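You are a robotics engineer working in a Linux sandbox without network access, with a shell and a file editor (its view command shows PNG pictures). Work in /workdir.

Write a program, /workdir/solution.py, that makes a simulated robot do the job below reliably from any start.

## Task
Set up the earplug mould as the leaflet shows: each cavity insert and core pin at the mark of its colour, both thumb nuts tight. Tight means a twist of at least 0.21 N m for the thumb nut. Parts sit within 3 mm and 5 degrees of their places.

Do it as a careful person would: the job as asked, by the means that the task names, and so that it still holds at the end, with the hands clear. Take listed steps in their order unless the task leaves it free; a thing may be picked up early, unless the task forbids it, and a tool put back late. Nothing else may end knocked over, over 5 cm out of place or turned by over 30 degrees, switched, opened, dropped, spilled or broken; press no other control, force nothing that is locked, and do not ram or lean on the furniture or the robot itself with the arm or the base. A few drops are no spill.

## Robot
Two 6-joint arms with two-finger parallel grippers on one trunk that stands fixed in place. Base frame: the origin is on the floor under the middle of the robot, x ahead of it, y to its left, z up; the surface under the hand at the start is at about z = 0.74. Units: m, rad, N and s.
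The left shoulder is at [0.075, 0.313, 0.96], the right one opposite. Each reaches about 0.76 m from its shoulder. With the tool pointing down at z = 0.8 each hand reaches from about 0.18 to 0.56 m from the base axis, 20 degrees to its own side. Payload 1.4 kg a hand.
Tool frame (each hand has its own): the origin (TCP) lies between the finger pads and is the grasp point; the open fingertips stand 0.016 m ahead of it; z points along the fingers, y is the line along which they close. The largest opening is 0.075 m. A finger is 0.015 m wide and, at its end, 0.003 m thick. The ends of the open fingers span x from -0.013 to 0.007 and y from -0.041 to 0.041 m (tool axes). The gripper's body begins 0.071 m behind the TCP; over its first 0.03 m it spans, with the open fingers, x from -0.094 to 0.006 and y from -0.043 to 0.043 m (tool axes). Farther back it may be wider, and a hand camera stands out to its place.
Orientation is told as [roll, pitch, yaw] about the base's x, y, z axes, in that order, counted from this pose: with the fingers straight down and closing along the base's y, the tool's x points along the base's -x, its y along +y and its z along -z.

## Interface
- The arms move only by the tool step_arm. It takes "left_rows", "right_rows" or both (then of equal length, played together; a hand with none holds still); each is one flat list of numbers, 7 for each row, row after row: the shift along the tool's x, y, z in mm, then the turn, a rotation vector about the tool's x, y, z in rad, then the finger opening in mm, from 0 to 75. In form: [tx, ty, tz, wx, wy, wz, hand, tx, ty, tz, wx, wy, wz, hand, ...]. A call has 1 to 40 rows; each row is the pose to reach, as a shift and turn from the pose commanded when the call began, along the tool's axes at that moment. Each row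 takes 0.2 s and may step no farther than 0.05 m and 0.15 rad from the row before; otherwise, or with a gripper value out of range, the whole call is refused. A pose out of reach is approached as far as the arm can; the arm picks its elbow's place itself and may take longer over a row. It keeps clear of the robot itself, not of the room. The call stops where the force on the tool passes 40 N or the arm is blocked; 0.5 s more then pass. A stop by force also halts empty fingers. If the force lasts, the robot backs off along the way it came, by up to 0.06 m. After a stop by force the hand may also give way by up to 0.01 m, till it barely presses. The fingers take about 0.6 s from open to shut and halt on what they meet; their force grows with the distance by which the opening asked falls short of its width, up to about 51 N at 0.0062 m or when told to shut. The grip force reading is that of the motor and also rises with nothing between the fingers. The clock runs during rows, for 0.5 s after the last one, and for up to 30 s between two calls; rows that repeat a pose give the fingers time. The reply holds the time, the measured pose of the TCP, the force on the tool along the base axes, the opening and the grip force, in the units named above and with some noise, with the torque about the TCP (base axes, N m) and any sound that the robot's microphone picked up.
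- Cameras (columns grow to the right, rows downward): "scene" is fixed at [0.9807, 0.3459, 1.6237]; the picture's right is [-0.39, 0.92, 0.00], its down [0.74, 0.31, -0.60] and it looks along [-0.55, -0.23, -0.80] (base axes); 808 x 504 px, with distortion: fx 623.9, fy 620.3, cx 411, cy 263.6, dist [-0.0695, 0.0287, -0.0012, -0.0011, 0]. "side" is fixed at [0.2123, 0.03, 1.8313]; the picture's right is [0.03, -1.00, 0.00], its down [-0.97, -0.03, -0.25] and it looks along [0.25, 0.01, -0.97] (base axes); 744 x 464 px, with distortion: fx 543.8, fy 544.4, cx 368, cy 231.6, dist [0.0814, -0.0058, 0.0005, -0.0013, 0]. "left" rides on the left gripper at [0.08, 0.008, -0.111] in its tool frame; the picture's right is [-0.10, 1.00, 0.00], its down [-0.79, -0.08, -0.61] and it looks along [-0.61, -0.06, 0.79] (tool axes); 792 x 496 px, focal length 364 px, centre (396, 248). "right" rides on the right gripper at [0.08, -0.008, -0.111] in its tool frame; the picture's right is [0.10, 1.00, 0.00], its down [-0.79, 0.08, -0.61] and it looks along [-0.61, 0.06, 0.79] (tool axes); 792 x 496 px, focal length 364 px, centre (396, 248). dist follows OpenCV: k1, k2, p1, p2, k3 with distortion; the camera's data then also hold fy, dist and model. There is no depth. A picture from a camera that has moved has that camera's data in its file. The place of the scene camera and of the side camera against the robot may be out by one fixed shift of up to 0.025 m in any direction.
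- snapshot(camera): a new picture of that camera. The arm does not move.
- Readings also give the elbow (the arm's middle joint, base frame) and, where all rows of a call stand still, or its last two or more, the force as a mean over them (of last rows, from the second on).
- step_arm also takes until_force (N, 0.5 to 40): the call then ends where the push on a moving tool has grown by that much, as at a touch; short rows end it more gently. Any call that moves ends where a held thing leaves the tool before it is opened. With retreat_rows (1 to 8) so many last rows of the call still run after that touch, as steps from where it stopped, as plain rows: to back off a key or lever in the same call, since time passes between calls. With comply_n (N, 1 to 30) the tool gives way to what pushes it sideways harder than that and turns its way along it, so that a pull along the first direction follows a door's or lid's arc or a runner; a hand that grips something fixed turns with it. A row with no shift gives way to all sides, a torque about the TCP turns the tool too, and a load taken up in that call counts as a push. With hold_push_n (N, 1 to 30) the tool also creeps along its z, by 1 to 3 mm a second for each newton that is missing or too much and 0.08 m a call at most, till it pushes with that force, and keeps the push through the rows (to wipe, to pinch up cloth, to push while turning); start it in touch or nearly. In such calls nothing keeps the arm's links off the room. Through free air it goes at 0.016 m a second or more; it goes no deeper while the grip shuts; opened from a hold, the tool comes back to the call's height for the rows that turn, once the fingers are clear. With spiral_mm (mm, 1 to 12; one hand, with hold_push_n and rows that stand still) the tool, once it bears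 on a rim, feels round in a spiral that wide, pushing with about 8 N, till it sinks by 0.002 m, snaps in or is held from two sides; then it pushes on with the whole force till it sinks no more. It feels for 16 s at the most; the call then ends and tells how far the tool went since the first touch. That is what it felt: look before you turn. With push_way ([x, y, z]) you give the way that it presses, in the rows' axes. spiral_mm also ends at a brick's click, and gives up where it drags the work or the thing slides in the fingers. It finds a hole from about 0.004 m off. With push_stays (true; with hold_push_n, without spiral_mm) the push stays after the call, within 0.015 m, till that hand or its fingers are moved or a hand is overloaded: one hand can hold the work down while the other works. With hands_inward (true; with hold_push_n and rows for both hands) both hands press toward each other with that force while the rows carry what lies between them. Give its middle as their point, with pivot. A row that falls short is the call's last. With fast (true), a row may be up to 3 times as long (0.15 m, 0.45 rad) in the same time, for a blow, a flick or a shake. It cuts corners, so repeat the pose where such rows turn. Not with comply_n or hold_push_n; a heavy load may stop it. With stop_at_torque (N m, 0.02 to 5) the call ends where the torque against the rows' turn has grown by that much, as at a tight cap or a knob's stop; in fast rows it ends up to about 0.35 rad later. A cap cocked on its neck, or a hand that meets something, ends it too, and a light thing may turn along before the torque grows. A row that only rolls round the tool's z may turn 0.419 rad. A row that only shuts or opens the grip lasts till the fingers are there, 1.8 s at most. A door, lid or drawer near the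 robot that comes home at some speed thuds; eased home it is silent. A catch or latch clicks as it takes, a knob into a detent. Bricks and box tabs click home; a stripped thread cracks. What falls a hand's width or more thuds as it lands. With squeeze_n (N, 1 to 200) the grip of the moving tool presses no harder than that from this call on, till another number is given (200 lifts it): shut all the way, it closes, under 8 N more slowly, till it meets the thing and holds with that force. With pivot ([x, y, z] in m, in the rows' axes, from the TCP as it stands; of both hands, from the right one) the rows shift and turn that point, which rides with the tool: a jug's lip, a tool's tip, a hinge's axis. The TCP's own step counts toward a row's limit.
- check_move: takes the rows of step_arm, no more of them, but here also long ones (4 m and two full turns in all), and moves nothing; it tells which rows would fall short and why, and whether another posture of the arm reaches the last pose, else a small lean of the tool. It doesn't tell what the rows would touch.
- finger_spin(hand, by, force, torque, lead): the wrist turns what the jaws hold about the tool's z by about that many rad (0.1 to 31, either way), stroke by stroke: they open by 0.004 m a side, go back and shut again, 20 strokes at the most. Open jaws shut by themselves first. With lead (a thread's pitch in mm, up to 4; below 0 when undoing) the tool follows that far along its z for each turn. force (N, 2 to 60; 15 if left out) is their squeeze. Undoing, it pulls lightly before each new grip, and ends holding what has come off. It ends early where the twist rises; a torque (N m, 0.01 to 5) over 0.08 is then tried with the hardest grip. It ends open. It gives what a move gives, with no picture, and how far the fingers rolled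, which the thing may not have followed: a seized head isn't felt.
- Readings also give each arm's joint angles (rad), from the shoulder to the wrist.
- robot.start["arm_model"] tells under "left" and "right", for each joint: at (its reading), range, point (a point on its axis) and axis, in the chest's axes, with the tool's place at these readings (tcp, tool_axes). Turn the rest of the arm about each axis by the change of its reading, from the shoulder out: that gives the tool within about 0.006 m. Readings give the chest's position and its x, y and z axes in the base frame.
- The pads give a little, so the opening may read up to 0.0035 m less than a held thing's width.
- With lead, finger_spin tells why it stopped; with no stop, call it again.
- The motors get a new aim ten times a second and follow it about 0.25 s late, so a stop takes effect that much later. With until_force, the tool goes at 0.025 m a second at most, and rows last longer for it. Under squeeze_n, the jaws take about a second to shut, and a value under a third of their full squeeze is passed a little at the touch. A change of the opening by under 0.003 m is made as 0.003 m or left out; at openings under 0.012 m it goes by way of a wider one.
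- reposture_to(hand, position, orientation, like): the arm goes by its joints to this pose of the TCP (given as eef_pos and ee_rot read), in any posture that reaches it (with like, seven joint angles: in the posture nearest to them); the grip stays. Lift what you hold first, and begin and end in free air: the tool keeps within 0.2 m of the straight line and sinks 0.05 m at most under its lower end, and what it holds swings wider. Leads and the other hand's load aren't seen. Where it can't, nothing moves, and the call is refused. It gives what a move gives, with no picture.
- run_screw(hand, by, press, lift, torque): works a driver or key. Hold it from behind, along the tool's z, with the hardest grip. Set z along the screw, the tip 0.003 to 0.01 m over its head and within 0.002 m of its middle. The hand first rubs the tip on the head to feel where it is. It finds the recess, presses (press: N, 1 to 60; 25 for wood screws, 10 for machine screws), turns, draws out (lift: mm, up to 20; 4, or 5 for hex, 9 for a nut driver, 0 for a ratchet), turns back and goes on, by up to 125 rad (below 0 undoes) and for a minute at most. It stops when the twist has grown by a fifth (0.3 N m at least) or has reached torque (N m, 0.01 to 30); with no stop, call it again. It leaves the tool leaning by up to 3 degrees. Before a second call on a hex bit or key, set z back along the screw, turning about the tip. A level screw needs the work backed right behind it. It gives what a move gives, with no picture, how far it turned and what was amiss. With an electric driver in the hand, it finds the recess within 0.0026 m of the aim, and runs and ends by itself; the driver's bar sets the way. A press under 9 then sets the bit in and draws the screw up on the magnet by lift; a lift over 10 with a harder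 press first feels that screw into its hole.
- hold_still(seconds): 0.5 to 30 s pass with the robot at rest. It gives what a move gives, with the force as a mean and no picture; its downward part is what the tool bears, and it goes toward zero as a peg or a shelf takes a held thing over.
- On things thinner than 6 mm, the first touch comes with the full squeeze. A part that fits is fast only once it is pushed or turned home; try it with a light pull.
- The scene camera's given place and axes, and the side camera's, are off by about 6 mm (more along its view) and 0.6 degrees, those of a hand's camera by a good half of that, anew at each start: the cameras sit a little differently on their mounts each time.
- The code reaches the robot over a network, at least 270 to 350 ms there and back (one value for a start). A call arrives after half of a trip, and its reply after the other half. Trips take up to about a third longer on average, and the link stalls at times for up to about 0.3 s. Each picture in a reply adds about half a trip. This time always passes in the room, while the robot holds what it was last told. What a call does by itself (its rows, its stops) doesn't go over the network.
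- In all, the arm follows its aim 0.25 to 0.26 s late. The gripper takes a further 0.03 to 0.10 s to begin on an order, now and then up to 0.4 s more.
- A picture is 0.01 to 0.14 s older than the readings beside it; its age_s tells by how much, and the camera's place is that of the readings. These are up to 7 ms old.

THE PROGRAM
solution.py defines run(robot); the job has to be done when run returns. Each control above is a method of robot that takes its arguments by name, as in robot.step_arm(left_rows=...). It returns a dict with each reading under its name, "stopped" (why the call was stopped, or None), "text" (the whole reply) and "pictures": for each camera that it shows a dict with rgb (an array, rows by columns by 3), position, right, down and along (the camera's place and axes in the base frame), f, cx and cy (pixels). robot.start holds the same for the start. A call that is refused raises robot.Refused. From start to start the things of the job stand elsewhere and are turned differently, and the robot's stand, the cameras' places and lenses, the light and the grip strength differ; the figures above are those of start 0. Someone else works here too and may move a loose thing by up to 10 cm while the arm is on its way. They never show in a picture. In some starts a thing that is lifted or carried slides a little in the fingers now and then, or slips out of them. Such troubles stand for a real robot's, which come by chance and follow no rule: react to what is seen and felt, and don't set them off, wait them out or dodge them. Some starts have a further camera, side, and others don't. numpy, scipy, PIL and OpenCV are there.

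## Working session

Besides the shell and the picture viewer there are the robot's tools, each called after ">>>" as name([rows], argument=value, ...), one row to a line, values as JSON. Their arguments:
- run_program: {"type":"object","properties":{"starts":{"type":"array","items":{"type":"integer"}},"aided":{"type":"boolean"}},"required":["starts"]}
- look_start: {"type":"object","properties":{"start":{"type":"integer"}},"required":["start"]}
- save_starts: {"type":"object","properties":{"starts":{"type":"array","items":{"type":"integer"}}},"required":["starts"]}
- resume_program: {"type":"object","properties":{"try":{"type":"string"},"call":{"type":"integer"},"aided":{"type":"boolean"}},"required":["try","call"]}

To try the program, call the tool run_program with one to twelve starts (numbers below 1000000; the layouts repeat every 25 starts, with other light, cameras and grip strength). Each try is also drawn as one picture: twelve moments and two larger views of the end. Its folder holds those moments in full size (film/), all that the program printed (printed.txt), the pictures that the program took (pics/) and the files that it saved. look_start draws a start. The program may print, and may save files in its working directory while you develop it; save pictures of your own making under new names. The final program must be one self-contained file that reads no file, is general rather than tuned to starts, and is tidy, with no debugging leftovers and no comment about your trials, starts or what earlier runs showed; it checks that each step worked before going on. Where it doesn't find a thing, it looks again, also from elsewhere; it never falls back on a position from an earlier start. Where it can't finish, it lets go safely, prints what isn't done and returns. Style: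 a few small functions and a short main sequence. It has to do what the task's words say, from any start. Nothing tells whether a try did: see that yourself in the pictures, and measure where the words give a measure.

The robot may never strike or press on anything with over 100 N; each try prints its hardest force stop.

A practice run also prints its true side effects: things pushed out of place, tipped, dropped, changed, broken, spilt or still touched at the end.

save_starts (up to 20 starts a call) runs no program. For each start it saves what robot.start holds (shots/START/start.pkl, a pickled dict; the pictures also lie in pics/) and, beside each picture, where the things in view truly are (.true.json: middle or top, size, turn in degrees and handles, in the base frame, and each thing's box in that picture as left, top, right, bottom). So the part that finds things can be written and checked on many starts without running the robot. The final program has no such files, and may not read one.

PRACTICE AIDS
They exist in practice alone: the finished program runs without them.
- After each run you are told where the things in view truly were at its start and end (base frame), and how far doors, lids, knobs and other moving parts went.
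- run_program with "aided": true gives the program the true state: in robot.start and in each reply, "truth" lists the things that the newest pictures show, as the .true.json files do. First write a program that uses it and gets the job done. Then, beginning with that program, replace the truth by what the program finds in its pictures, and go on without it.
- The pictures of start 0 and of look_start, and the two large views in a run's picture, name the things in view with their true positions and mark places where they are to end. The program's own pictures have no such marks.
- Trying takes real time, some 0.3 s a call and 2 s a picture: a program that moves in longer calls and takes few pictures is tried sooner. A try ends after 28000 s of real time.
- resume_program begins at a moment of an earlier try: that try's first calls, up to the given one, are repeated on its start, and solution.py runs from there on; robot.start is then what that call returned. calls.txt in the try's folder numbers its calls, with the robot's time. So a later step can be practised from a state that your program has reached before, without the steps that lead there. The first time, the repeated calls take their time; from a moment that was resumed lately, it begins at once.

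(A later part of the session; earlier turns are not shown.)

```bash
cd /workdir && cat src/d_arm.py src/e_mould.py src/f_tow.py
```

```text
# ---------------------------------------------------------------- arms

JOINTS = [0, 1, 3, 4, 5, 6]
STIFFNESS = np.array([80, 80, 80, 10, 10, 10.0])  # N m per rad
PLAY = np.array([3.2, 1.0, 0.7, 0.7, 1.8, 0.8]) * 1e-3
LAG = np.array([[-12, -29, -21, -14, -16, -14], [12, 21, 15, 14, 16, 14]]) * 1e-3  # friction, down and up
MARGIN = np.array([0.1, 0.1, 0.3, 0.08, 0.2, 0.08])
WRIST = np.array([0, 0, 0, 1, 1, 1])
OPEN = 0.075
CLEAR = 0.865
JOINT_PACE = np.array([0.07, 0.08, 0.08, 0.12, 0.12, 0.13])
ROW_WEIGHT = np.array([1, 1, 1, 0.2, 0.2, 0.2])
# How the arm differs from its model: joint offsets, joint sag, the tool's shift and turn, and the height.
ERRORS = np.r_[np.zeros(6), 0, 0.03, 0, 0.1, 0.1, 0, np.zeros(7)]
DOUBT = np.r_[0.01, 0.02, 0.02, 0.04, 0.03, 0.05, 0, 0.02, 0.04, 0.1, 0.1, 0, [1.5 * MM] * 3, [0.4 * DEG] * 3, 4 * MM]


class Arm:
    """One arm: its kinematics as the camera corrects them, and moves that allow for friction."""

    def __init__(self, robot, side):
        self.robot, self.side, self.sign = robot, side, 1 if side == "left" else -1
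        model, chest = robot.start["arm_model"][side], np.array(robot.start["chest position"])
        self.zero = np.array(model["at"])[JOINTS]
        self.low, self.high = np.array(model["range"])[JOINTS].T
        self.points = np.array(model["point"])[JOINTS] + chest
        self.axes = unit(np.array(model["axis"])[JOINTS])
        axes = Rotation.from_matrix(np.array(model["tool_axes"]).T).as_matrix()
        self.tool = pose(axes, model["tcp"] + chest)
        self.errors, self.sights = ERRORS.copy(), []
        self.held, self.grasp, self.watched = None, None, None
        self.q, self.gap, self.lag, self.load = self.zero.copy(), OPEN, LAG.copy(), 0.0
        self.take(robot.start)
        self.command = self.chain(self.zero)[0]
        self.mount = inv(self.command) @ camera_pose(robot.start["pictures"][side])

    def chain(self, q):
        """The tool's pose by the nominal model, with each joint's point and axis."""
        T, points, axes = np.eye(4), [], []
        for point, axis, turn in zip(self.points, self.axes, q - self.zero):
            points.append(apply(T, point))
            axes.append(T[:3, :3] @ axis)
            R = rot(axis * turn)
            T = T @ pose(R, point - R @ point)
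        return T @ self.tool, np.array(points), np.array(axes)

    def jacobian(self, q, at=None):
        T, points, axes = self.chain(q)
        return np.c_[np.cross(axes, (T[:3, 3] if at is None else at) - points), axes].T

    def levers(self, q):
        return -self.jacobian(q, apply(self.chain(q)[0], (-0.044, 0, -0.11)))[2]

    def place(self, q):
        """The tool's true pose at these joint angles."""
        e = self.errors
        T = self.chain(q + e[:6] + e[6:12] * self.levers(q))[0] @ pose(rot(e[15:18]), e[12:15])
        return shifted(T, e[18] * Z)

    @property
    def T(self):
        return self.place(self.q)

    def solve(self, T, q=None, loose=False):
        """Joint angles that put the tool at T, or None; loose gives up the turn for the place."""
        low, high = self.low + MARGIN, self.high - MARGIN
        if q is None:
            q = self.zero * [0, 1, 1, 1, 1, 0]
            q[0] = self.axes[0, 2] * heading(T[:3, 3] - self.points[0])
        weight = ROW_WEIGHT ** (2 if loose else 1)
        for _ in range(25):
            miss = offset(T, self.place(q)) * weight
            if norm(miss) < 5e-5:
                return q
            J = self.jacobian(q) * weight[:, None]
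            step = np.linalg.solve(J.T @ J + 2e-5 * np.eye(6), J.T @ miss)
            J[:, (q <= low) & (step < 0) | (q >= high) & (step > 0)] = 0
            step = np.linalg.solve(J.T @ J + 2e-5 * np.eye(6), J.T @ miss)
            q = np.clip(q + step / max(1, np.abs(step).max() / 0.5), low, high)
            if np.abs(step).max() < 1e-5:
                break
        return q if loose else None

    def reaches(self, T, rise=0.0):
        """Whether the tool can be at T, and higher by rise, with the hand clear of the robot's base."""
        hand = apply(T, [self.mount[:3, 3], (-0.094, 0, -0.085), (0, 0, 0)])
        if np.any((hand[:, 0] < 0.205) & (hand[:, 2] < 0.9)):
            return False
        q = self.solve(T)
        return q is not None and self.solve(shifted(T, Z * rise), q) is not None

    def take(self, reply):
        """Take over the readings of a reply."""
        self.reply = reply
        q = np.array(reply[self.side + "_joint angles"])[JOINTS]
        read = pose(Rotation.from_euler("xyz", reply[self.side + "_ee_rot"]).as_matrix() @ DOWN,
                    reply[self.side + "_eef_pos"])
        weight = np.array([4, 4, 4, 1, 1, 1]) / 4e-4
        J = self.jacobian(q) * weight[:, None]
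        q += np.linalg.solve(J.T @ J + np.eye(6) / 5e-4 ** 2, J.T @ (offset(read, self.chain(q)[0]) * weight))
        self.q = np.clip(self.q, q - PLAY, q + PLAY)
        self.opening = reply[self.side + "_finger_gap"]

    def send(self, aims):
        """Play rows of joint aims."""
        poses = [self.command]
        for aim in aims:
            T = self.chain(np.clip(aim, self.low + 0.01, self.high - 0.01))[0]
            last, step = poses[-1], offset(T, poses[-1])
            count = int(max(norm(step[:3]) / 0.045, norm(step[3:]) / 0.14)) + 1
            poses += [nudged(last, step * (i + 1) / count) for i in range(count)]
        for first in range(1, len(poses), 40):
            part = poses[first:first + 40]
            rows = [inv(self.command) @ T for T in part]
            flat = [float(v) for D in rows for v in (*D[:3, 3] / MM, *rotvec(D[:3, :3]), self.gap / MM)]
            self.take(self.robot.step_arm(**{self.side + "_rows": flat}))
            self.command = part[-1]
            trouble = self.reply["stopped"]
            if trouble:
                self.command = self.chain(self.q)[0]
            elif "out of reach" in self.reply["text"]:
                trouble = "fell short"
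            elif self.has_lost():
                trouble = "lost its load"
            if trouble:
                log("STOP", trouble, self.opening, self.T[:3, 3], [k + str(v) for k, v in self.reply.items() if "reach" in k or "sound" in k])
                raise Mishap(f"the {self.side} arm {trouble}")

    def has_lost(self):
        return self.held is not None and self.opening < self.held.width - 7 * MM

    def recover(self):
        """After a mishap: ease off, open unless a part is carried, rise, and set a command that is known exactly."""
        with suppress(Mishap):
            self.relax()
        if self.held is None or self.has_lost():
            self.held, self.load = None, 0.0
            self.grip(max(self.gap, min(self.opening + 0.008, OPEN)))
        with suppress(Mishap):
            self.follow(self.climb(self.q, CLEAR), free=False)
        command = self.chain(np.clip(self.q, self.low + MARGIN, self.high - MARGIN))[0]
        turn = Rotation.from_matrix(command[:3, :3] @ DOWN).as_euler("xyz")
        with suppress(self.robot.Refused):
            self.take(self.robot.reposture_to(hand=self.side, position=command[:3, 3].tolist(),
                                              orientation=turn.tolist(), like=self.reply[self.side + "_joint angles"]))
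            self.command = command

    def aims(self, path, force=(0, 0, 0), twist=0.0):
        """The aims that draw the joints along a path against friction, with a force and a twist to spare."""
        wrench = np.r_[force + self.load * Z, twist * Z]
        aims, at, way = [], self.q.copy(), np.zeros(6)
        for q in path:
            moves = np.abs(q - at) > 1.5e-3
            way, at = np.where(moves, np.sign(q - at), way), np.where(moves, q, at)
            lag = np.where(way > 0, self.lag[1], np.where(way < 0, self.lag[0], self.lag.mean(axis=0)))
            aims.append(q + lag + self.jacobian(q).T @ wrench / STIFFNESS)
        return aims, way

    def path(self, T, pace, start=None):
        """Joint angles along the straight way to T, pace metres to a row; None if out of reach."""
        q = self.q if start is None else start
        origin = self.place(q)
        step = offset(T, origin)
        count = int(max(norm(step[:3]), norm(step[3:]) * 0.2) / pace) + 1
        path = []
        for i in range(count):
            q = self.solve(nudged(origin, step * (i + 1) / count), q)
            if q is None:
                return None
            path.append(q)
        return path

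    def follow(self, path, force=(0, 0, 0), free=True, rest=3):
        aims, way = self.aims(path, force)
        before = self.q
        self.send(aims + aims[-1:] * rest)
        if free:
            for j in np.flatnonzero(way * (path[-1] - before) > 4e-3):
                self.lag[int(way[j] > 0), j] += 0.2 * np.clip(path[-1][j] - self.q[j], -0.008, 0.008)

    def move(self, T, pace=0.008, **options):
        path = self.path(T, pace)
        if path is None:
            raise Mishap("a pose is out of reach")
        self.follow(path, **options)

    def raised(self, q, z):
        at = self.place(q)
        return q if at[2, 3] >= z else self.solve(shifted(at, Z * (z - at[2, 3])), q, loose=True)

    def climb(self, q, floor):
        """Joint angles along the way straight up to a height."""
        return [self.raised(q, z) for z in np.arange(floor, self.place(q)[2, 3], -0.015)[::-1]] or [q]

    def travel(self, T, floor=CLEAR):
        """Go up to a clear height, across by the joints, and down to T or as near to it as the arm gets."""
        goal = self.solve(T)
        goal = self.solve(T, loose=True) if goal is None else goal
        up, down = self.climb(self.q, floor), self.climb(goal, floor)[::-1]
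        count = int(np.max(np.abs(down[0] - up[-1]) / JOINT_PACE)) + 1
        across = [self.raised(q, floor) for q in np.linspace(up[-1], down[0], count + 1)[1:]]
        self.follow(up + across + down + [goal], free=False)

    def settle(self, T, within=0.7 * MM, tries=4):
        for _ in range(tries):
            self.move(T)
            if norm(offset(T, self.T) * ROW_WEIGHT / [1, 1, 2, 4, 4, 4]) < within:
                break

    def trim(self, T, point, span=0.0):
        """Flick the wrist until the shoulder alone would lower a point of the tool to where it is at T.

        The wrist sticks and slips in finer steps than the big joints; span is the lever on which the yaw counts.
        """
        extra, last = np.zeros(6), np.zeros(6)
        for count in range(12):
            at = apply(self.T, point)
            J = self.jacobian(self.q, at)[[0, 1, 2, 5]] * [0, 1, 0, 1, 1, 1] * [[1], [1], [1], [span]]
            step = np.linalg.pinv(J) @ np.r_[apply(T, point) - at, offset(T, self.T)[5] * span] * WRIST
            miss = np.abs(step) * norm(J, axis=0)
            if norm(miss) < (0.2 + 0.03 * count) * MM:
                break
            way = np.sign(step) * (miss > 0.15 * MM)
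            extra += np.where(way * last > 0, 3.5e-3, 0) - np.where(way * last < 0, 3e-3, 0)
            last = np.where(way, way, last)
            rest = self.resting() + step * np.abs(way)
            self.send([rest + way * (0.6 * np.ptp(self.lag, axis=0) + extra + 0.4 * np.abs(step)), rest, rest])
        log("   trim", count, miss[3:] * 1000)

    def dip(self, depth):
        """Lower the tool by the shoulder alone, so that the other joints stay as they are."""
        turn = -depth / self.jacobian(self.q)[2, 1] * np.eye(6)[1]
        self.follow([self.q + turn * share for share in np.linspace(0.2, 1, 5)], free=False)

    def bear(self, T, forces):
        """Strain toward T, with one of these forces to spare in each row."""
        path = [self.solve(T, self.q, loose=True)]
        self.send([self.aims(path, force)[0][0] for force in forces])

    def grip(self, gap, squeeze=200):
        self.gap = gap
        self.take(self.robot.step_arm(**{self.side + "_rows": [0, 0, 0, 0, 0, 0, gap / MM] * 3}, squeeze_n=squeeze))

    def let_go(self, gap, rise):
        self.relax()
        self.grip(gap)
        self.held, self.load = None, 0.0
        self.move(shifted(self.T, Z * rise), 0.005)

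    def look(self):
        picture = Picture(self.robot.snapshot(camera=self.side)["pictures"][self.side], self.T @ self.mount)
        picture.hidden = picture.covered([apply(self.T, solid) for solid in finger_solids(self.opening)])
        return picture

    def find_fingers(self):
        """Correct the camera's place on the hand by the fingers in its picture."""
        fit = fit_fingers(self.look(), self.T, self.opening)
        if fit.share() > 0.8:
            self.mount = inv(fit.T) @ self.T @ self.mount
        return fit.share() > 0.8

    def resting(self):
        return self.aims([self.q])[0][0]

    def relax(self):
        """Stop pressing on whatever the tool touches."""
        self.send([self.resting()] * 3)

    def park(self):
        self.travel(pose(facing(0), (0.27, 0.4 * self.sign, 0.95)))

    def learn(self, fit, plate, z):
        """Correct the kinematics by all sights so far of plates that lie level and still; gives the plate's pose."""
        seen = inv(self.T) @ fit.T
        blur = max(1, (norm(seen[:3, 3] - self.mount[:3, 3]) / 0.22) ** 2) * (0.85 / fit.share()) ** 2
        self.sights.append((self.q, seen, z, blur, self.watched is plate))
        self.watched = plate

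        def misfit(change):
            self.errors = ERRORS + change * DOUBT
            misses, before = [change], None
            for q, seen, z, blur, same in self.sights:
                T = self.place(q) @ seen
                misses.append(np.r_[(T[2, 3] - z) / (0.8 * MM), T[:2, 2] / (0.3 * DEG)] / blur)
                if same:
                    misses.append(offset(T, before[0])[[0, 1, 5]] / [MM, MM, 0.35 * DEG] / np.hypot(blur, before[1]))
                before = T, blur
            return np.concatenate(misses)

        start = (self.errors - ERRORS) / np.maximum(DOUBT, 1e-9)
        change = least_squares(misfit, start, loss="soft_l1", f_scale=2, xtol=1e-2, max_nfev=15).x
        self.errors = ERRORS + change * DOUBT
        log("   learn", len(self.sights), round(blur, 1), misfit(change)[-6:], self.errors[:6] * 1000)
        return self.T @ seen


class Mishap(Exception):
    """A step that has gone wrong."""


def camera_pose(data):
    axes = Rotation.from_matrix(np.array([data["right"], data["down"], data["along"]]).T)
    return pose(axes.as_matrix(), data["position"])


# ---------------------------------------------------------------- the mould and the search for things

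VIEWS = [(0.36, 0.25, 5), (0.43, 0.22, 20), (0.38, 0.08, 5), (0.34, 0.44, 5), (0.24, 0.25, 5), (0.24, 0.05, 5),
         (0.43, 0.38, 20), (0.43, 0.06, 20)]
BOLSTER_TOP = TABLE + 0.026


def views(arm):
    """Pictures of the arm's side of the bench from one place after another."""
    for x, y, lean in VIEWS:
        arm.travel(first_pose(arm, np.array([x, y * arm.sign, 0.95]), [0], range(lean, 50, 5)))
        yield arm.look()


def first_pose(arm, tip, yaws, leans, rise=0.0, axis=Z):
    """The first of these ways to bring the fingertips to a point that the arm reaches with room to spare."""
    outward = level(heading(tip - arm.points[0]))
    for lean, yaw in itertools.product(leans, yaws):
        R = swing(Z, axis) @ facing(yaw, lean * DEG)
        T = pose(R, tip - R[:, 2] * TIP)
        if arm.reaches(shifted(T, 0.015 * outward), rise) and arm.reaches(T):
            return T
    raise Mishap("a place is out of reach")


def watch_plate(arm, picture, plate, z, expected=None):
    """The fit of a plate that lies level, if the picture shows it; the arm learns from the sight."""
    fit = find_plate(picture, plate, z, expected)
    if fit is None or not on_bench(fit.T[:3, 3]):
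        return None
    T = arm.learn(fit, plate, z)
    picture.camera = arm.T @ arm.mount
    flat = pose(rot(heading(T[:3, 0]) * Z), [*T[:2, 3], z])
    return fit_edges(picture, plate, flat, trusted(np.array([3, 3, 0.7]) * MM, np.array([0.2, 0.2, 2]) * DEG),
                     (3, 2, 2))


class Mould:
    """The bolster with what has been put on it; T is the pose of its uppermost plate."""

    def __init__(self):
        self.T, self.trust, self.plate, self.z = None, None, BOLSTER, BOLSTER_TOP

    def add(self, part, place):
        self.plate = self.plate.bearing(*place[:2] / MM, (place[2] + part.height) / MM, part.width / 2 / MM,
                                        part.top_rings)

    def posts(self):
        """Upright cylinders (x, y, top, radius) that cover the mould."""
        body = [(x, y, 0, 0.017) for x in np.linspace(-0.09, 0.09, 13) for y in (-0.019, 0.017)]
        return [np.r_[apply(self.T, post[:3]), post[3]] for post in body + self.plate.posts]

    def bulk(self, margin):
        """The corners of a box round the mould."""
        return apply(self.T, box((-105 - margin, -38 - margin, (TABLE - self.z) / MM), (105 + margin, 34 + margin, 16)))

    def see(self, arm, picture):
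        """Find the mould in a picture."""
        fit = watch_plate(arm, picture, self.plate, self.z, self.T)
        if fit:
            self.T, self.trust = fit.T, fit.trust
        return fit is not None

    def track(self, picture):
        """Follow the mould in a picture that shows only a little of it."""
        for reaches in (4, 3, 2, 2), (10, 6, 4, 2, 2):
            fit = fit_edges(picture, self.plate, self.T, self.trust, reaches)
            log("   track", (offset(fit.T, self.T) * U6), round(fit.share(), 2), fit.agrees.sum())
            if fit.share() > 0.5 and fit.agrees.sum() > 20:
                self.T, self.trust = fit.T, fit.trust
                return True
        return False

    def overview(self, arm):
        """Look at the whole mould from close by, and search for it if it is not there."""
        yaw = heading(self.T[:3, 3] - arm.points[0])
        for turn, height in ((0, 0.1), (0.6, 0.11), (-0.6, 0.11), (0, 0.16)):
            arm.travel(first_pose(arm, self.T[:3, 3] + Z * height, [yaw + turn, yaw], range(5, 50, 5)))
            if self.see(arm, arm.look()):
                return
        if not any(self.see(arm, picture) for picture in views(arm)):
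            raise Mishap("the mould is not to be seen")


def make_way(arms, arm):
    """Park the other arm."""
    for other in arms:
        if other is not arm and other.T[1, 3] * other.sign < 0.37:
            other.park()


def calibrate(arms, mould):
    """Learn the first arm's errors from its fingers and from the bolster, seen from several sides."""
    arm, fingers, sightings = arms[0], False, 0
    make_way(arms, arm)
    arm.sights, arm.watched = [], None
    for _ in views(arm):
        fingers = fingers or arm.find_fingers()
        if fingers and mould.see(arm, arm.look()):
            break
    else:
        raise Mishap("the bolster is not to be seen")
    for turn, back, height in ((0, 0.1, 0.15), (0.7, 0.05, 0.12), (-0.7, 0.05, 0.12), (0, 0.03, 0.1)):
        yaw = heading(mould.T[:3, 3] - arm.points[0])
        tip = mould.T[:3, 3] - back * level(yaw) + Z * height
        arm.travel(first_pose(arm, tip, [yaw + turn, yaw + turn / 2], range(5, 50, 5)))
        sightings += mould.see(arm, arm.look())
    if sightings < 3:
        raise Mishap("the bolster is hard to see")


# ---------------------------------------------------------------- drawing the bolster within reach

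FRONT = 0.3
TRAIL = 0.123
COLLAR = 0.005


def stretch(arms, T):
    """How far the arms must stretch to a bolster at T, as a share of what they can do with upright tools."""
    def farthest(arm, points):
        return norm((apply(T, points) - arm.points[0])[:, :2], axis=1).max()

    return max(farthest(arms[0], [X * x for x in ROW.values()]) / 0.54, farthest(arms[1], STUDS) / 0.462)


def trail(T, stud, goal):
    """The poses that the bolster passes as one stud is pulled straight to a goal."""
    start = apply(T, stud)
    pivot, poses = start - np.sign(stud[0]) * T[:3, 0] * TRAIL, []
    for place in np.linspace(start, [*goal, start[2]], int(norm(goal - start[:2]) / 0.008) + 2):
        pivot = place + unit(pivot - place) * TRAIL
        R = rot(heading((place - pivot) * stud[0]) * Z)
        poses.append(pose(R, place - R @ stud))
    return poses


def next_tow(arms, T):
    """The stud to pull and its goal: first out from between the trays, then along the front."""
    stud = min(STUDS, key=lambda stud: apply(T, stud)[0])
    if apply(T, stud)[0] > FRONT + 0.04:
        return stud, np.array([FRONT, T[1, 3]])
    goals = [np.array([FRONT - 0.01, y]) for y in np.arange(-0.17, 0.08, 0.01)]
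    goals.sort(key=lambda goal: abs(goal[1] - apply(T, stud)[1]))
    return stud, min(goals, key=lambda goal: max(stretch(arms, trail(T, stud, goal)[-1]), 0.955))


def on_collar(T, stud, turn, lean):
    """The tool pose that holds a stud's collar, turned against the bolster by turn."""
    R = facing(heading(T[:3, 0]) + turn, lean * DEG)
    return pose(R, apply(T, stud) + Z * COLLAR - R[:, 2] * TIP)


def plan_tow(arms, poses, stud):
    start = apply(poses[0], stud)
    arms = sorted(arms, key=lambda arm: norm(start - arm.points[0]))
    for lean, arm, aside in itertools.product(range(5, 45, 5), arms, (0, 25, -25, 50, -50, 75, -75)):
        outward = unit((start - arm.points[0]) * [1, 1, 0])
        turn = heading(outward) + aside * DEG - heading(poses[0][:3, 0])
        tools = [on_collar(T, stud, turn, lean) for T in [poses[-1], *poses[::4]]]
        if all(arm.reaches(shifted(T, 0.02 * outward), 0.06) and arm.reaches(T) for T in tools):
            return arm, turn, lean
    raise Mishap("the bolster is out of reach")


def pull(arm, tools):
    """Draw a load through these tool poses, with as much force as it turns out to need."""
    force = 7 * unit((tools[-1] - tools[0])[:3, 3])
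    stages = [tools[first:first + 4] for first in range(1, len(tools), 4)]
    for index, stage in enumerate(stages + [tools[-1:]] * 6):
        arm.follow([arm.solve(T, arm.q, loose=True) for T in stage], force, free=False, rest=1)
        behind = (stage[-1] - arm.T)[:3, 3] * [1, 1, 0]
        force = force + 130 * behind
        log("  tow", force, behind * 1000)
        if norm(behind) > 0.06 or norm(force) > 28 or (index >= len(stages) - 1 and behind @ unit(force) < 0.012):
            break
    arm.relax()


def tow(arms, mould):
    """Pull the bolster over the bench by the collar of one stud."""
    stud, goal = next_tow(arms, mould.T)
    arm, turn, lean = plan_tow(arms, trail(mould.T, stud, goal), stud)
    if arm is not arms[1]:
        make_way(arms, arm)
        mould.overview(arm)
    planned = mould.T
    arm.gap = 0.042
    arm.travel(shifted(on_collar(mould.T, stud, turn, lean), Z * 0.055))
    if mould.track(arm.look()) and norm(offset(mould.T, planned)[:3]) < 0.01:
        tools = [on_collar(T, stud, turn, lean) for T in trail(mould.T, stud, goal)]
        arm.settle(tools[0], 1.5 * MM)
        arm.grip(0)
        log('collar', arm.opening)
        if abs(arm.opening - 0.02) < 0.004:
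            grasp = inv(arm.T) @ mould.T
            for watcher in arms:
                watcher.watched = None
            pull(arm, tools)
            mould.T = arm.T @ grasp
        arm.grip(0.042)
        arm.move(shifted(arm.T, Z * 0.05))


def bring_near(arms, mould):
    for _ in range(6):
        make_way(arms, arms[1])
        mould.overview(arms[1])
        if stretch(arms, mould.T) < 1:
            return
        tow(arms, mould)
    raise Mishap("the bolster could not be drawn within reach")
```

```bash
cd /workdir && cat src/g_parts.py src/h_lid.py src/i_nuts.py src/z_main.py
```

```text
# ---------------------------------------------------------------- taking up the round parts

TURNS = np.array([0, 25, -25, 50, -50, 70, -70, 90, -90]) * DEG
FINGER_SKIN = np.array([(x, y, z) for z, back, front, thick in ((16, -5, 5, 3.6), (6, -13, 6, 4.5), (-4, -22, 7, 5.5),
                                                                (-14, -30, 8, 7), (-30, -40, 10, 16))
                        for x in np.linspace(back, front, 6) for y in (0, thick)]) * MM


def clearance(T, gap, posts):
    """How near the fingers come to upright cylinders (x, y, top, radius)."""
    points = np.vstack([apply(T, (FINGER_SKIN + Y * gap / 2) * [1, side, 1]) for side in (-1, 1)])
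    return min([np.maximum(norm(points[:, :2] - post[:2], axis=1) - post[3], points[:, 2] - post[2]).min()
                for post in posts], default=1.0)


def roomiest(arm, tools, gap, posts, rise):
    """The first of these tool poses that is in reach and has room for the fingers, or else the one with most room."""
    for T in sorted(tools, key=lambda T: -min(clearance(T, gap, posts), 5 * MM)):
        if arm.reaches(shifted(T, 0.012 * level(heading(T[:3, 3] - arm.points[0]))), rise) and arm.reaches(T):
            return T
    raise Mishap("a place is out of reach")


def neighbours(picture, mould, point):
    """Upright cylinders that cover the mould and the coloured things round a point."""
    spots = [picture.on_level(blob.mean(axis=0), TABLE + 0.026) for c in HUES for blob in picture.blobs(c, 40)]
    own = picture.on_level(picture.project(point), TABLE + 0.026)
    return [np.r_[spot[:2], TABLE + 0.042, 0.012] for spot in spots if 0.014 < norm(spot - own) < 0.1] + mould.posts()


def locate(arms, mould, part):
    """Search the bench for a loose part; gives the arm that sees it, the part's pose and its neighbours."""
    for arm in arms:
        make_way(arms, arm)
        for picture in views(arm):
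            picture.hide([mould.bulk(15)])
            fits = find_rounds(picture, part.sunk(part.sleeve), [np.eye(3)], [part.rest])
            if fits:
                T = min((fit.T for fit in fits), key=lambda T: T[0, 3])
                return arm, upright(T), neighbours(picture, mould, apply(T, part.middle))
    raise Mishap(f"the {part.name} is not to be seen")


def upright(T):
    return pose(p=T[:3, 3]) if T[2, 2] > np.cos(9 * DEG) else T


def by_sight(picture, T, depth, turn):
    """The trust in a pose that is known along the line of sight to within depth, and less well across it."""
    return trusted([3 * MM, 3 * MM, depth], turn, swing(Z, unit(T[:3, 3] - picture.camera[:3, 3])))


def triangulate(arm, part, T):
    """A part's pose from two pictures between which only the last joint turns."""
    hover, across, eyes = arm.q, [], []
    for roll in (-np.sign(hover[5] + 1e-9), 0):
        arm.follow(list(np.linspace(arm.q, hover + roll * np.eye(6)[5], 9)), free=False)
        picture = arm.look()
        fits = [fit.T for fit in find_rounds(picture, part.sunk(part.sleeve), [T[:3, :3]], [part.rest])]
        fits = [seen for seen in fits if norm(seen[:3, 3] - T[:3, 3]) < 0.025]
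        if not fits:
            raise Mishap(f"the {part.name} is no longer where it was")
        T = fits[0]
        eyes.append(picture.camera[:3, 3])
        ray = unit(apply(T, part.middle) - eyes[-1])
        across.append(np.eye(3) - np.outer(ray, ray))
    middle = np.linalg.solve(sum(across), sum(A @ eye for A, eye in zip(across, eyes)))
    log("  stereo", (middle - apply(T, part.middle)) @ ray * 1000, 'miss', norm(across[0] @ (middle - eyes[0])) * 2000, 'z', (middle[2] - part.middle[2] - part.rest) * 1000)
    if norm(across[0] @ (middle - eyes[0])) > 2 * MM or norm(middle - apply(T, part.middle)) > 0.02:
        raise Mishap(f"the {part.name} has moved")
    R = upright(T)[:3, :3]
    return pose(R, middle - R @ part.middle)


def take_up(arm, part, T, posts, least_lean):
    """Close in on a part, looking on the way, and lift it."""
    def over(R, height=0.0):
        return pose(R, apply(T, Z * part.grip) + Z * height - R[:, 2] * TIP)

    gap, outward = part.width + 0.014, heading(T[:3, 3] - arm.points[0])
    leans = range(max(least_lean, 25 * (T[0, 3] > 0.52)), 45, 5)
    tools = [over(swing(Z, T[:3, 2]) @ facing(outward + turn, lean * DEG)) for turn in TURNS for lean in leans]
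    R = roomiest(arm, tools, gap, posts, 0.055)[:3, :3]
    log("  take", part.name, T[:3, 3] * 1000, 'clear', clearance(over(R), gap, posts), 'turn', wrap(heading(-R[:, 0]) - outward) / DEG, R[:, 2])
    arm.gap = gap
    arm.travel(over(R, 0.04))
    T = triangulate(arm, part, T)
    for height in (0.016, 0):
        arm.move(over(R, height), 0.005)
        picture = arm.look()
        fit = fit_round(picture, part.sunk(part.sleeve), T, by_sight(picture, T, 0.2 * MM, 0.5 * DEG))
        log("  near", part.name, fit.T[:3, 3] * 1000, fit.T[:3, 2], round(fit.share(), 2))
        if fit.share() < 0.45:
            raise Mishap(f"the {part.name} is not between the fingers")
        T = fit.T
    if norm(arm.T[:3, 3] - over(R)[:3, 3]) > 1.5 * MM:
        arm.settle(over(R), 1.2 * MM)
    arm.grip(0)
    log("  gripped", arm.opening)
    if abs(arm.opening + 1.5 * MM - part.width) > 2.5 * MM:
        arm.grip(gap)
        raise Mishap(f"the fingers missed the {part.name}")
    grasp = inv(arm.T) @ T
    arm.held, arm.grasp = part, pose(swing(Z, unit(grasp[:3, 2] * [1, 0, 1])), grasp[:3, 3] * [1, 0, 1])
    arm.move(shifted(arm.T, Z * 0.04), 0.004)
    look_holding(arm)


# ---------------------------------------------------------------- setting them in

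def look_holding(arm, depth=-1.0):
    """A picture, from which the held part's place between the fingers is renewed."""
    picture, expected, part = arm.look(), arm.T @ arm.grasp, arm.held.sunk(depth)
    pinch = trusted(np.array([9, 0.5, 9]) * MM, np.array([0.5, 12, 0.5]) * DEG, arm.T[:3, :3])
    fit = fit_edges(picture, part, expected, pinch + by_sight(picture, expected, 0.2 * MM, 0.5 * DEG), (3, 2, 2))
    for doubt in (0.3 * MM, 5 * MM):
        if fit.share() < 0.75:
            trust = pinch + by_sight(picture, expected, doubt, 12 * DEG)
            start = None if part is LID else fit_patch(picture, part, expected, trust, (16, 8, 5, 3)).T
            slid = fit_edges(picture, part, expected, trust, (12, 8, 5, 3, 2) if part is LID else (3, 2, 2), start)
            log("   loose", round(fit.share(), 2), round(slid.share(), 2))
            fit = slid if slid.share() > fit.share() + 0.12 else fit
    log("   held", offset(inv(arm.T) @ fit.T, arm.grasp) * U6, round(fit.share(), 2))
    picture.hide([apply(fit.T, arm.held.body)])
    arm.grasp = inv(arm.T) @ fit.T
    return picture


def over_seat(arm, mould, place, R=None):
    """The tool pose, nearly turned by R, that stands the held part at a place of the mould."""
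    R = mould.T[:3, :3] @ arm.grasp[:3, :3].T if R is None else swing(R @ arm.grasp[:3, 2], mould.T[:3, 2]) @ R
    return pose(R, apply(mould.T, place) - R @ arm.grasp[:3, 3])


def standing(arm, mould, place):
    """Where the held part's foot is, counted from a place of the mould."""
    return mould.T[:3, :3].T @ (apply(arm.T, arm.grasp[:3, 3]) - apply(mould.T, place))


def watch(arm, mould, place):
    """Look at the held part and the mould; gives where the part stands against its place."""
    if not mould.track(look_holding(arm, -standing(arm, mould, np.zeros(3))[2])):
        log("lost track")
    at = standing(arm, mould, place)
    log("  at", at * 1000)
    return at


def in_view(arm, mould, T):
    """How many of the mould's edge points the camera would see past the fingers at T."""
    eye = T @ arm.mount
    points = apply(inv(T) @ mould.T, mould.plate.edges(apply(inv(mould.T), eye[:3, 3]))[0][:, :3])
    rays = apply(inv(arm.mount), points)
    x, y = rays[:, 0] / rays[:, 2], rays[:, 1] / rays[:, 2]
    return np.sum((y > -0.65) & (y < np.abs(x) - 0.2))


def approach(arm, mould, place, height):
    """Bring the held part to a height over its place; gives the tool's axes for that."""
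    outward = heading(apply(mould.T, place) - arm.points[0])
    lean = angle_between(-arm.grasp[:3, 2], Z)
    tools = [over_seat(arm, mould, place, facing(outward + turn, lean)) for turn in np.arange(-100, 101, 10) * DEG]
    tools.sort(key=lambda T: abs(wrap(heading(-T[:3, 0]) - outward)) * 20 - min(in_view(arm, mould, T), 130))
    T = roomiest(arm, tools, arm.held.width + 0.007, mould.posts(), height + 0.03)
    R = T[:3, :3]
    log("  place", 'clear', clearance(T, arm.held.width + 0.007, mould.posts()), 'turn', wrap(heading(-R[:, 0]) - outward) / DEG, 'view', in_view(arm, mould, T))
    arm.travel(shifted(over_seat(arm, mould, place / 2 + Z * (place[2] / 2 + height + 0.045), R), 0.025 * level(heading(-R[:, 0]))))
    if not mould.see(arm, look_holding(arm)):
        mould.overview(arm)
    arm.travel(over_seat(arm, mould, place + Z * height, R), 0.85)
    return R


def is_seated(picture, mould, part, place):
    seat = mould.T @ pose(p=place)
    fit = fit_edges(picture, part.sunk(-place[2]), seat, trusted(np.array([0.3, 0.3, 4]) * MM, 1 * DEG), (5, 3, 2, 2))
    log(" seated", offset(fit.T, seat) * U6, round(fit.share(), 2))
    return fit.share() > 0.5 and norm(offset(fit.T, seat)[:3]) < 2 * MM


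def check_seated(arm, mould, part, place):
    picture = arm.look()
    mould.track(picture.without([apply(mould.T, part.body + place)]))
    if not is_seated(picture, mould, part, place):
        raise Mishap(f"the {part.name} is not down in its place")


def seek(arm, mould, mouth):
    """Slide the held part about on the rim of its hole; True once it has dropped in."""
    effort = 1.5
    for count in range(14):
        at = standing(arm, mould, mouth)
        log("   seek", at * 1000, round(effort, 1))
        if at[2] < -4 * MM:
            return True
        goal = level(2.4 * count) * 0.35 * MM * count ** 0.5
        way = unit((goal - at) * [1, 1, 0])
        shove = mould.T[:3, :3] @ way * effort
        arm.bear(shifted(arm.T, -Z * 2 * MM), [shove * share - Z * 2.5 for share in (0.4, 0.7, 0.85, 1, 1)])
        short = (goal - standing(arm, mould, mouth)) @ way + 0.5 * MM
        effort = np.clip(effort + 300 * np.clip(short, -2 * MM, 2 * MM), 0.5, 6)
    return False


def work_down(arm, mould, place, R):
    """Press the held part down its close fit, swaying it so that it does not bind; True once it is home."""
    home = over_seat(arm, mould, place - Z * 2 * MM, R)
    arm.follow(arm.path(home, 0.002) or [arm.q], free=False)
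    for count in range(10):
        before = standing(arm, mould, place)[2]
        sway = level(1.1 * count) * min(3 + count, 6)
        arm.bear(home, [sway * np.sin(turn * np.pi / 4) - Z * min(2 + count, 7) for turn in range(1, 9)])
        height = standing(arm, mould, place)[2]
        log("   down", before * 1000, height * 1000)
        if height < 3.5 * MM and before - height < 0.4 * MM:
            return True
    return False


def touch_down(arm, mould, mouth, R):
    """Stand the held part on the mouth of its hole; False if the touch shows it to be wide of that."""
    arm.move(over_seat(arm, mould, mouth + Z * 3 * MM, R), 0.003)
    watch(arm, mould, mouth)
    arm.trim(over_seat(arm, mould, mouth, R), arm.grasp[:3, 3])
    arm.dip(max(standing(arm, mould, mouth)[2], 0) + 6 * MM)
    height = watch(arm, mould, mouth)[2]
    log("  touch", height * 1000)
    if height < -2.5 * MM:
        return True
    sight = unit(arm.grasp[:3, 3] - arm.mount[:3, 3])
    arm.grasp = shifted(arm.grasp, sight * -min(height, 3 * MM) / (arm.T[2, :3] @ sight))
    return norm(standing(arm, mould, mouth)[:2]) < 2.5 * MM


def is_home(arm, mould, place):
    """Whether the held part is seen to stand upright at its place."""
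    at = watch(arm, mould, place)
    return norm(at[:2]) < 4 * MM and at[2] < 4 * MM and angle_between((arm.T @ arm.grasp)[:3, 2], Z) < 9 * DEG


def set_in(arm, mould, place, entry):
    """Lower the held part to its place; it is a close fit from the height entry over that."""
    mouth = place + Z * entry
    R = approach(arm, mould, place, entry + 0.02)
    for _ in range(5):
        watch(arm, mould, place)
        arm.move(over_seat(arm, mould, mouth + Z * 0.007, R), 0.003)
        watch(arm, mould, place)
        if (touch_down(arm, mould, mouth, R) and seek(arm, mould, mouth) and work_down(arm, mould, place, R)
                and is_home(arm, mould, place)):
            return
        arm.move(shifted(arm.T, Z * (0.015 - standing(arm, mould, mouth)[2])), 0.003)
    raise Mishap(f"the {arm.held.name} does not go in")


def fetch(arms, mould, part, place, least_lean):
    """The arm that holds a part, after taking it up if need be."""
    for arm in arms:
        if arm.held is part:
            return arm
    arm, T, posts = locate(arms, mould, part)
    tip = apply(mould.T, place + Z * part.grip)
    outward = heading(tip - arm.points[0])
    there = first_pose(arm, tip + 0.015 * level(outward), [outward], range(least_lean, 45, 5), 0.07)
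    take_up(arm, part, T, posts, round(angle_between(there[:3, 2], -Z) / DEG))
    return arm


def fit_part(arms, mould, part, place, entry, lean):
    arm = fetch(arms, mould, part, place, lean)
    set_in(arm, mould, place, entry)
    arm.let_go(part.width + 0.007, 0.04)
    check_seated(arm, mould, part, place)
    mould.add(part, place)


# ---------------------------------------------------------------- the lid

LID_REST = TABLE + 0.026
STUD_TOP = 0.024  # how high the lid is over its seat when it meets the studs


def lid_grip(arm, mould, lid):
    """The tool pose across the lid's middle from which the arm can also lay it on the mould."""
    outward = level(heading(lid[:3, 3] - arm.points[0]))
    for roll, lean, turn in itertools.product(range(0, 24, 3), (0, 10, -10, 20), (0, np.pi)):
        yaw = heading(lid[:3, 0]) + turn
        R = facing(yaw, lean * DEG, np.sign(level(yaw + np.pi / 2) @ outward) * roll * DEG)
        T = pose(R, lid[:3, 3] - Z * (0.015 - 0.0003 * roll) - R[:, 2] * TIP)
        laid = mould.T @ pose(p=LID_SEAT) @ inv(lid) @ T
        if arm.reaches(shifted(T, 0.008 * outward), 0.04) and arm.reaches(T) and arm.reaches(laid, 0.06):
            return T
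    raise Mishap("the lid is out of reach")


def take_lid(arm, mould):
    for picture in views(arm):
        fit = watch_plate(arm, picture, LID, LID_REST)
        if fit:
            break
    else:
        raise Mishap("the lid is not to be seen")
    lid, arm.gap = fit.T, OPEN
    grasp = inv(lid_grip(arm, mould, lid)) @ lid
    log("lid", lid[:3, 3] * 1000, heading(lid[:3, 0]) / DEG, rotvec(grasp[:3, :3] @ DOWN) / DEG)
    arm.travel(shifted(lid @ inv(grasp), Z * 0.04))
    fit = watch_plate(arm, arm.look(), LID, LID_REST, lid)
    if fit is None or norm(offset(fit.T, lid)[:3]) > 0.02:
        raise Mishap("the lid is no longer where it was")
    arm.move(shifted(fit.T @ inv(grasp), Z * 0.017), 0.005)
    fit = fit_edges(arm.look(), LID, fit.T, fit.trust, (5, 3, 2, 2))
    arm.settle(fit.T @ inv(grasp), 1.5 * MM)
    arm.grip(0)
    log("  gripped", arm.opening)
    if abs(arm.opening - 0.055) > 3.5 * MM:
        arm.grip(OPEN)
        raise Mishap("the fingers missed the lid")
    arm.held, arm.grasp, arm.load = LID, inv(arm.T) @ fit.T, 2.9
    look_holding(arm)
    arm.move(shifted(arm.T, Z * 0.035), 0.004)
    look_holding(arm)


def lay_lid(arm, mould):
    arm.travel(over_seat(arm, mould, LID_SEAT + [0, 0.07, 0.06]))
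    if not mould.see(arm, look_holding(arm)):
        raise Mishap("the mould is no longer where it was")
    mouth = LID_SEAT + Z * STUD_TOP
    for _ in range(4):
        arm.move(over_seat(arm, mould, mouth + [0, 0.045, 0.012]), 0.005)
        watch(arm, mould, LID_SEAT)
        arm.move(over_seat(arm, mould, mouth + Z * 0.005), 0.003)
        arm.trim(over_seat(arm, mould, mouth), arm.grasp[:3, 3], 0.088)
        arm.dip(max(standing(arm, mould, mouth)[2], 0) + 8 * MM)
        if seek(arm, mould, mouth) and work_down(arm, mould, LID_SEAT, None):
            break
        arm.move(shifted(arm.T, Z * (0.012 - standing(arm, mould, mouth)[2])), 0.003)
    else:
        raise Mishap("the lid does not go down over the studs")
    arm.let_go(OPEN, 0.05)
    check_seated(arm, mould, LID, LID_SEAT)
    mould.T, mould.plate, mould.z = mould.T @ pose(p=LID_SEAT), SEATED_LID, BOLSTER_TOP + LID_SEAT[2]


def fit_lid(arms, mould):
    arm = arms[0]
    if arm.held is not LID:
        make_way(arms, arm)
        mould.overview(arm)
        take_lid(arm, mould)
    lay_lid(arm, mould)


# ---------------------------------------------------------------- the thumb nuts

THREAD = 0.007  # how high a nut is over the lid when its thread takes
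STROKE = 1.6
TWIST = 0.42
WIND_UP = 0.085


def turning(arm, nut, yaw, pace=0.13):
    """Joint angles that turn the upright tool about a nut, at its grip, to a yaw."""
    outward = heading(nut[:3, 3] - arm.points[0])
    start = wrap(heading(-arm.T[:3, 0]) - outward)
    path = [arm.q]
    for turn in np.linspace(start, yaw, int(abs(yaw - start) / pace) + 2)[1:]:
        path.append(arm.solve(pose(facing(outward + turn), apply(nut, Z * (NUT.grip + TIP))), path[-1], loose=True))
    return path[1:]


def twist_felt(arm, aim):
    """The twist that the last joint passes on, beyond its friction."""
    return (aim[5] - arm.q[5] - arm.lag[1, 5]) * STIFFNESS[5]


def stroke(arm, nut, pieces):
    """Turn a nut on by half a turn with a light grip; False if it resists on the way."""
    arm.grip(0, 13)
    if abs(arm.opening + MM - NUT.width) > 2.5 * MM:
        raise Mishap("the fingers missed the thumb nut")
    for yaw in np.linspace(STROKE, -STROKE, pieces + 1)[1:]:
        aims = arm.aims(turning(arm, nut, yaw))[0]
        arm.send(aims + aims[-1:])
        log("   twist", round(twist_felt(arm, aims[-1]), 2))
        if twist_felt(arm, aims[-1]) > 0.2:
            return False
    return True


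def tighten(arm):
    """Lean on the nut with the hardest grip; True once it has borne the twist, False if it runs on."""
    arm.relax()
    arm.grip(0)
    borne = []
    for _ in range(10):
        before = arm.q[5]
        aim = arm.resting() + WIND_UP * np.eye(6)[5]
        arm.send([aim] * 3)
        twist = arm.reply[arm.side + "_wrist_torque"][2]
        log("   tighten", round((arm.q[5] - before) * 1000, 1), twist)
        borne = borne + [twist] if twist > TWIST and arm.q[5] - before < WIND_UP / 4 else []
        if len(borne) == 3:
            print(f"thumb nut tight: the wrist reads {np.mean(borne):.2f} N m")
            return True
        if twist < 0.15:
            break
    return False


def see_nut(arm, mould, stud, height):
    """The pose of the nut on a stud, which should be about so high over the lid."""
    picture = arm.look()
    mould.track(picture.without([apply(mould.T, NUT.body + stud + Z * height)]))
    fit = fit_round(picture, NUT, mould.T @ pose(p=stud + Z * height), trusted(np.array([0.4, 0.4, 2]) * MM, 0.5 * DEG))
    log("  nut", (apply(inv(mould.T), fit.T[:3, 3]) - stud) * 1000, round(fit.share(), 2), (arm.T[:3, 3] - apply(fit.T, Z * (NUT.grip + TIP))) * 1000)
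    if fit.share() < 0.45:
        raise Mishap("the thumb nut is not on its stud")
    return pose(p=fit.T[:3, 3])


def screw_down(arm, mould, stud):
    """Run a nut that stands on its stud down to the lid, and tighten it."""
    height = THREAD
    for _ in range(24):
        arm.grip(0.044)
        arm.follow(turning(arm, mould.T @ pose(p=stud + Z * height), STROKE), free=False, rest=2)
        nut = see_nut(arm, mould, stud, height)
        height, over = nut[2, 3] - mould.T[2, 3], pose(arm.T[:3, :3], apply(nut, Z * (NUT.grip + TIP)))
        if norm(offset(over, arm.T)) > 1.5 * MM:
            arm.settle(over, MM, 2)
        near = height < 2 * MM
        if (not stroke(arm, nut, 6 if near else 1) or near) and tighten(arm):
            arm.let_go(0.044, 0.04)
            return
        arm.relax()
    raise Mishap("the thumb nut does not come tight")


def fit_nut(arms, mould, stud):
    arm = fetch(arms, mould, NUT, stud, 0)
    set_in(arm, mould, stud + Z * THREAD, 0.014 - THREAD)
    arm.relax()
    arm.held = None
    screw_down(arm, mould, stud)
    mould.add(NUT, stud)


# ---------------------------------------------------------------- the job

def steps(arms, mould):
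    """The steps of the leaflet, in its order."""
    yield "finding the bolster with the right hand", partial(calibrate, arms[::-1], mould)
    yield "finding the bolster with the left hand", partial(calibrate, arms, mould)
    yield "bolster", partial(bring_near, arms, mould)
    for c, part in INSERTS.items():
        yield part.name, partial(fit_part, arms, mould, part, np.array([ROW[c], -0.002, -0.012]), 0.012, 10)
    yield "lid", partial(fit_lid, arms[::-1], mould)
    for number, stud in zip(("first", "second"), STUDS):
        yield number + " thumb nut", partial(fit_nut, arms[::-1], mould, stud * X)
    for c, part in PINS.items():
        yield part.name, partial(fit_part, arms, mould, part, np.array([ROW[c], -0.006, -0.022]), 0.021, 25)
    yield "nozzle", partial(fit_part, arms[::-1], mould, NOZZLE, np.array([0, 0.017, -0.0082]), 0.0075, 25)


def persist(step, arms):
    """Do a step, and after a mishap try it again."""
    for _ in range(5):
        try:
            step()
            return True
        except Mishap as mishap:
            print("trouble:", mishap)
            log("TROUBLE", mishap)
            for arm in arms:
                arm.recover()
    return False


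def run(robot):
    arms, mould = [Arm(robot, side) for side in ("left", "right")], Mould()
    work = list(steps(arms, mould))
    while work and persist(work[0][1], arms):
        work.pop(0)
    for arm in arms:
        persist(arm.park, arms)
    print("not done: " + ", ".join(name for name, _ in work) if work else "the mould is set up")
```

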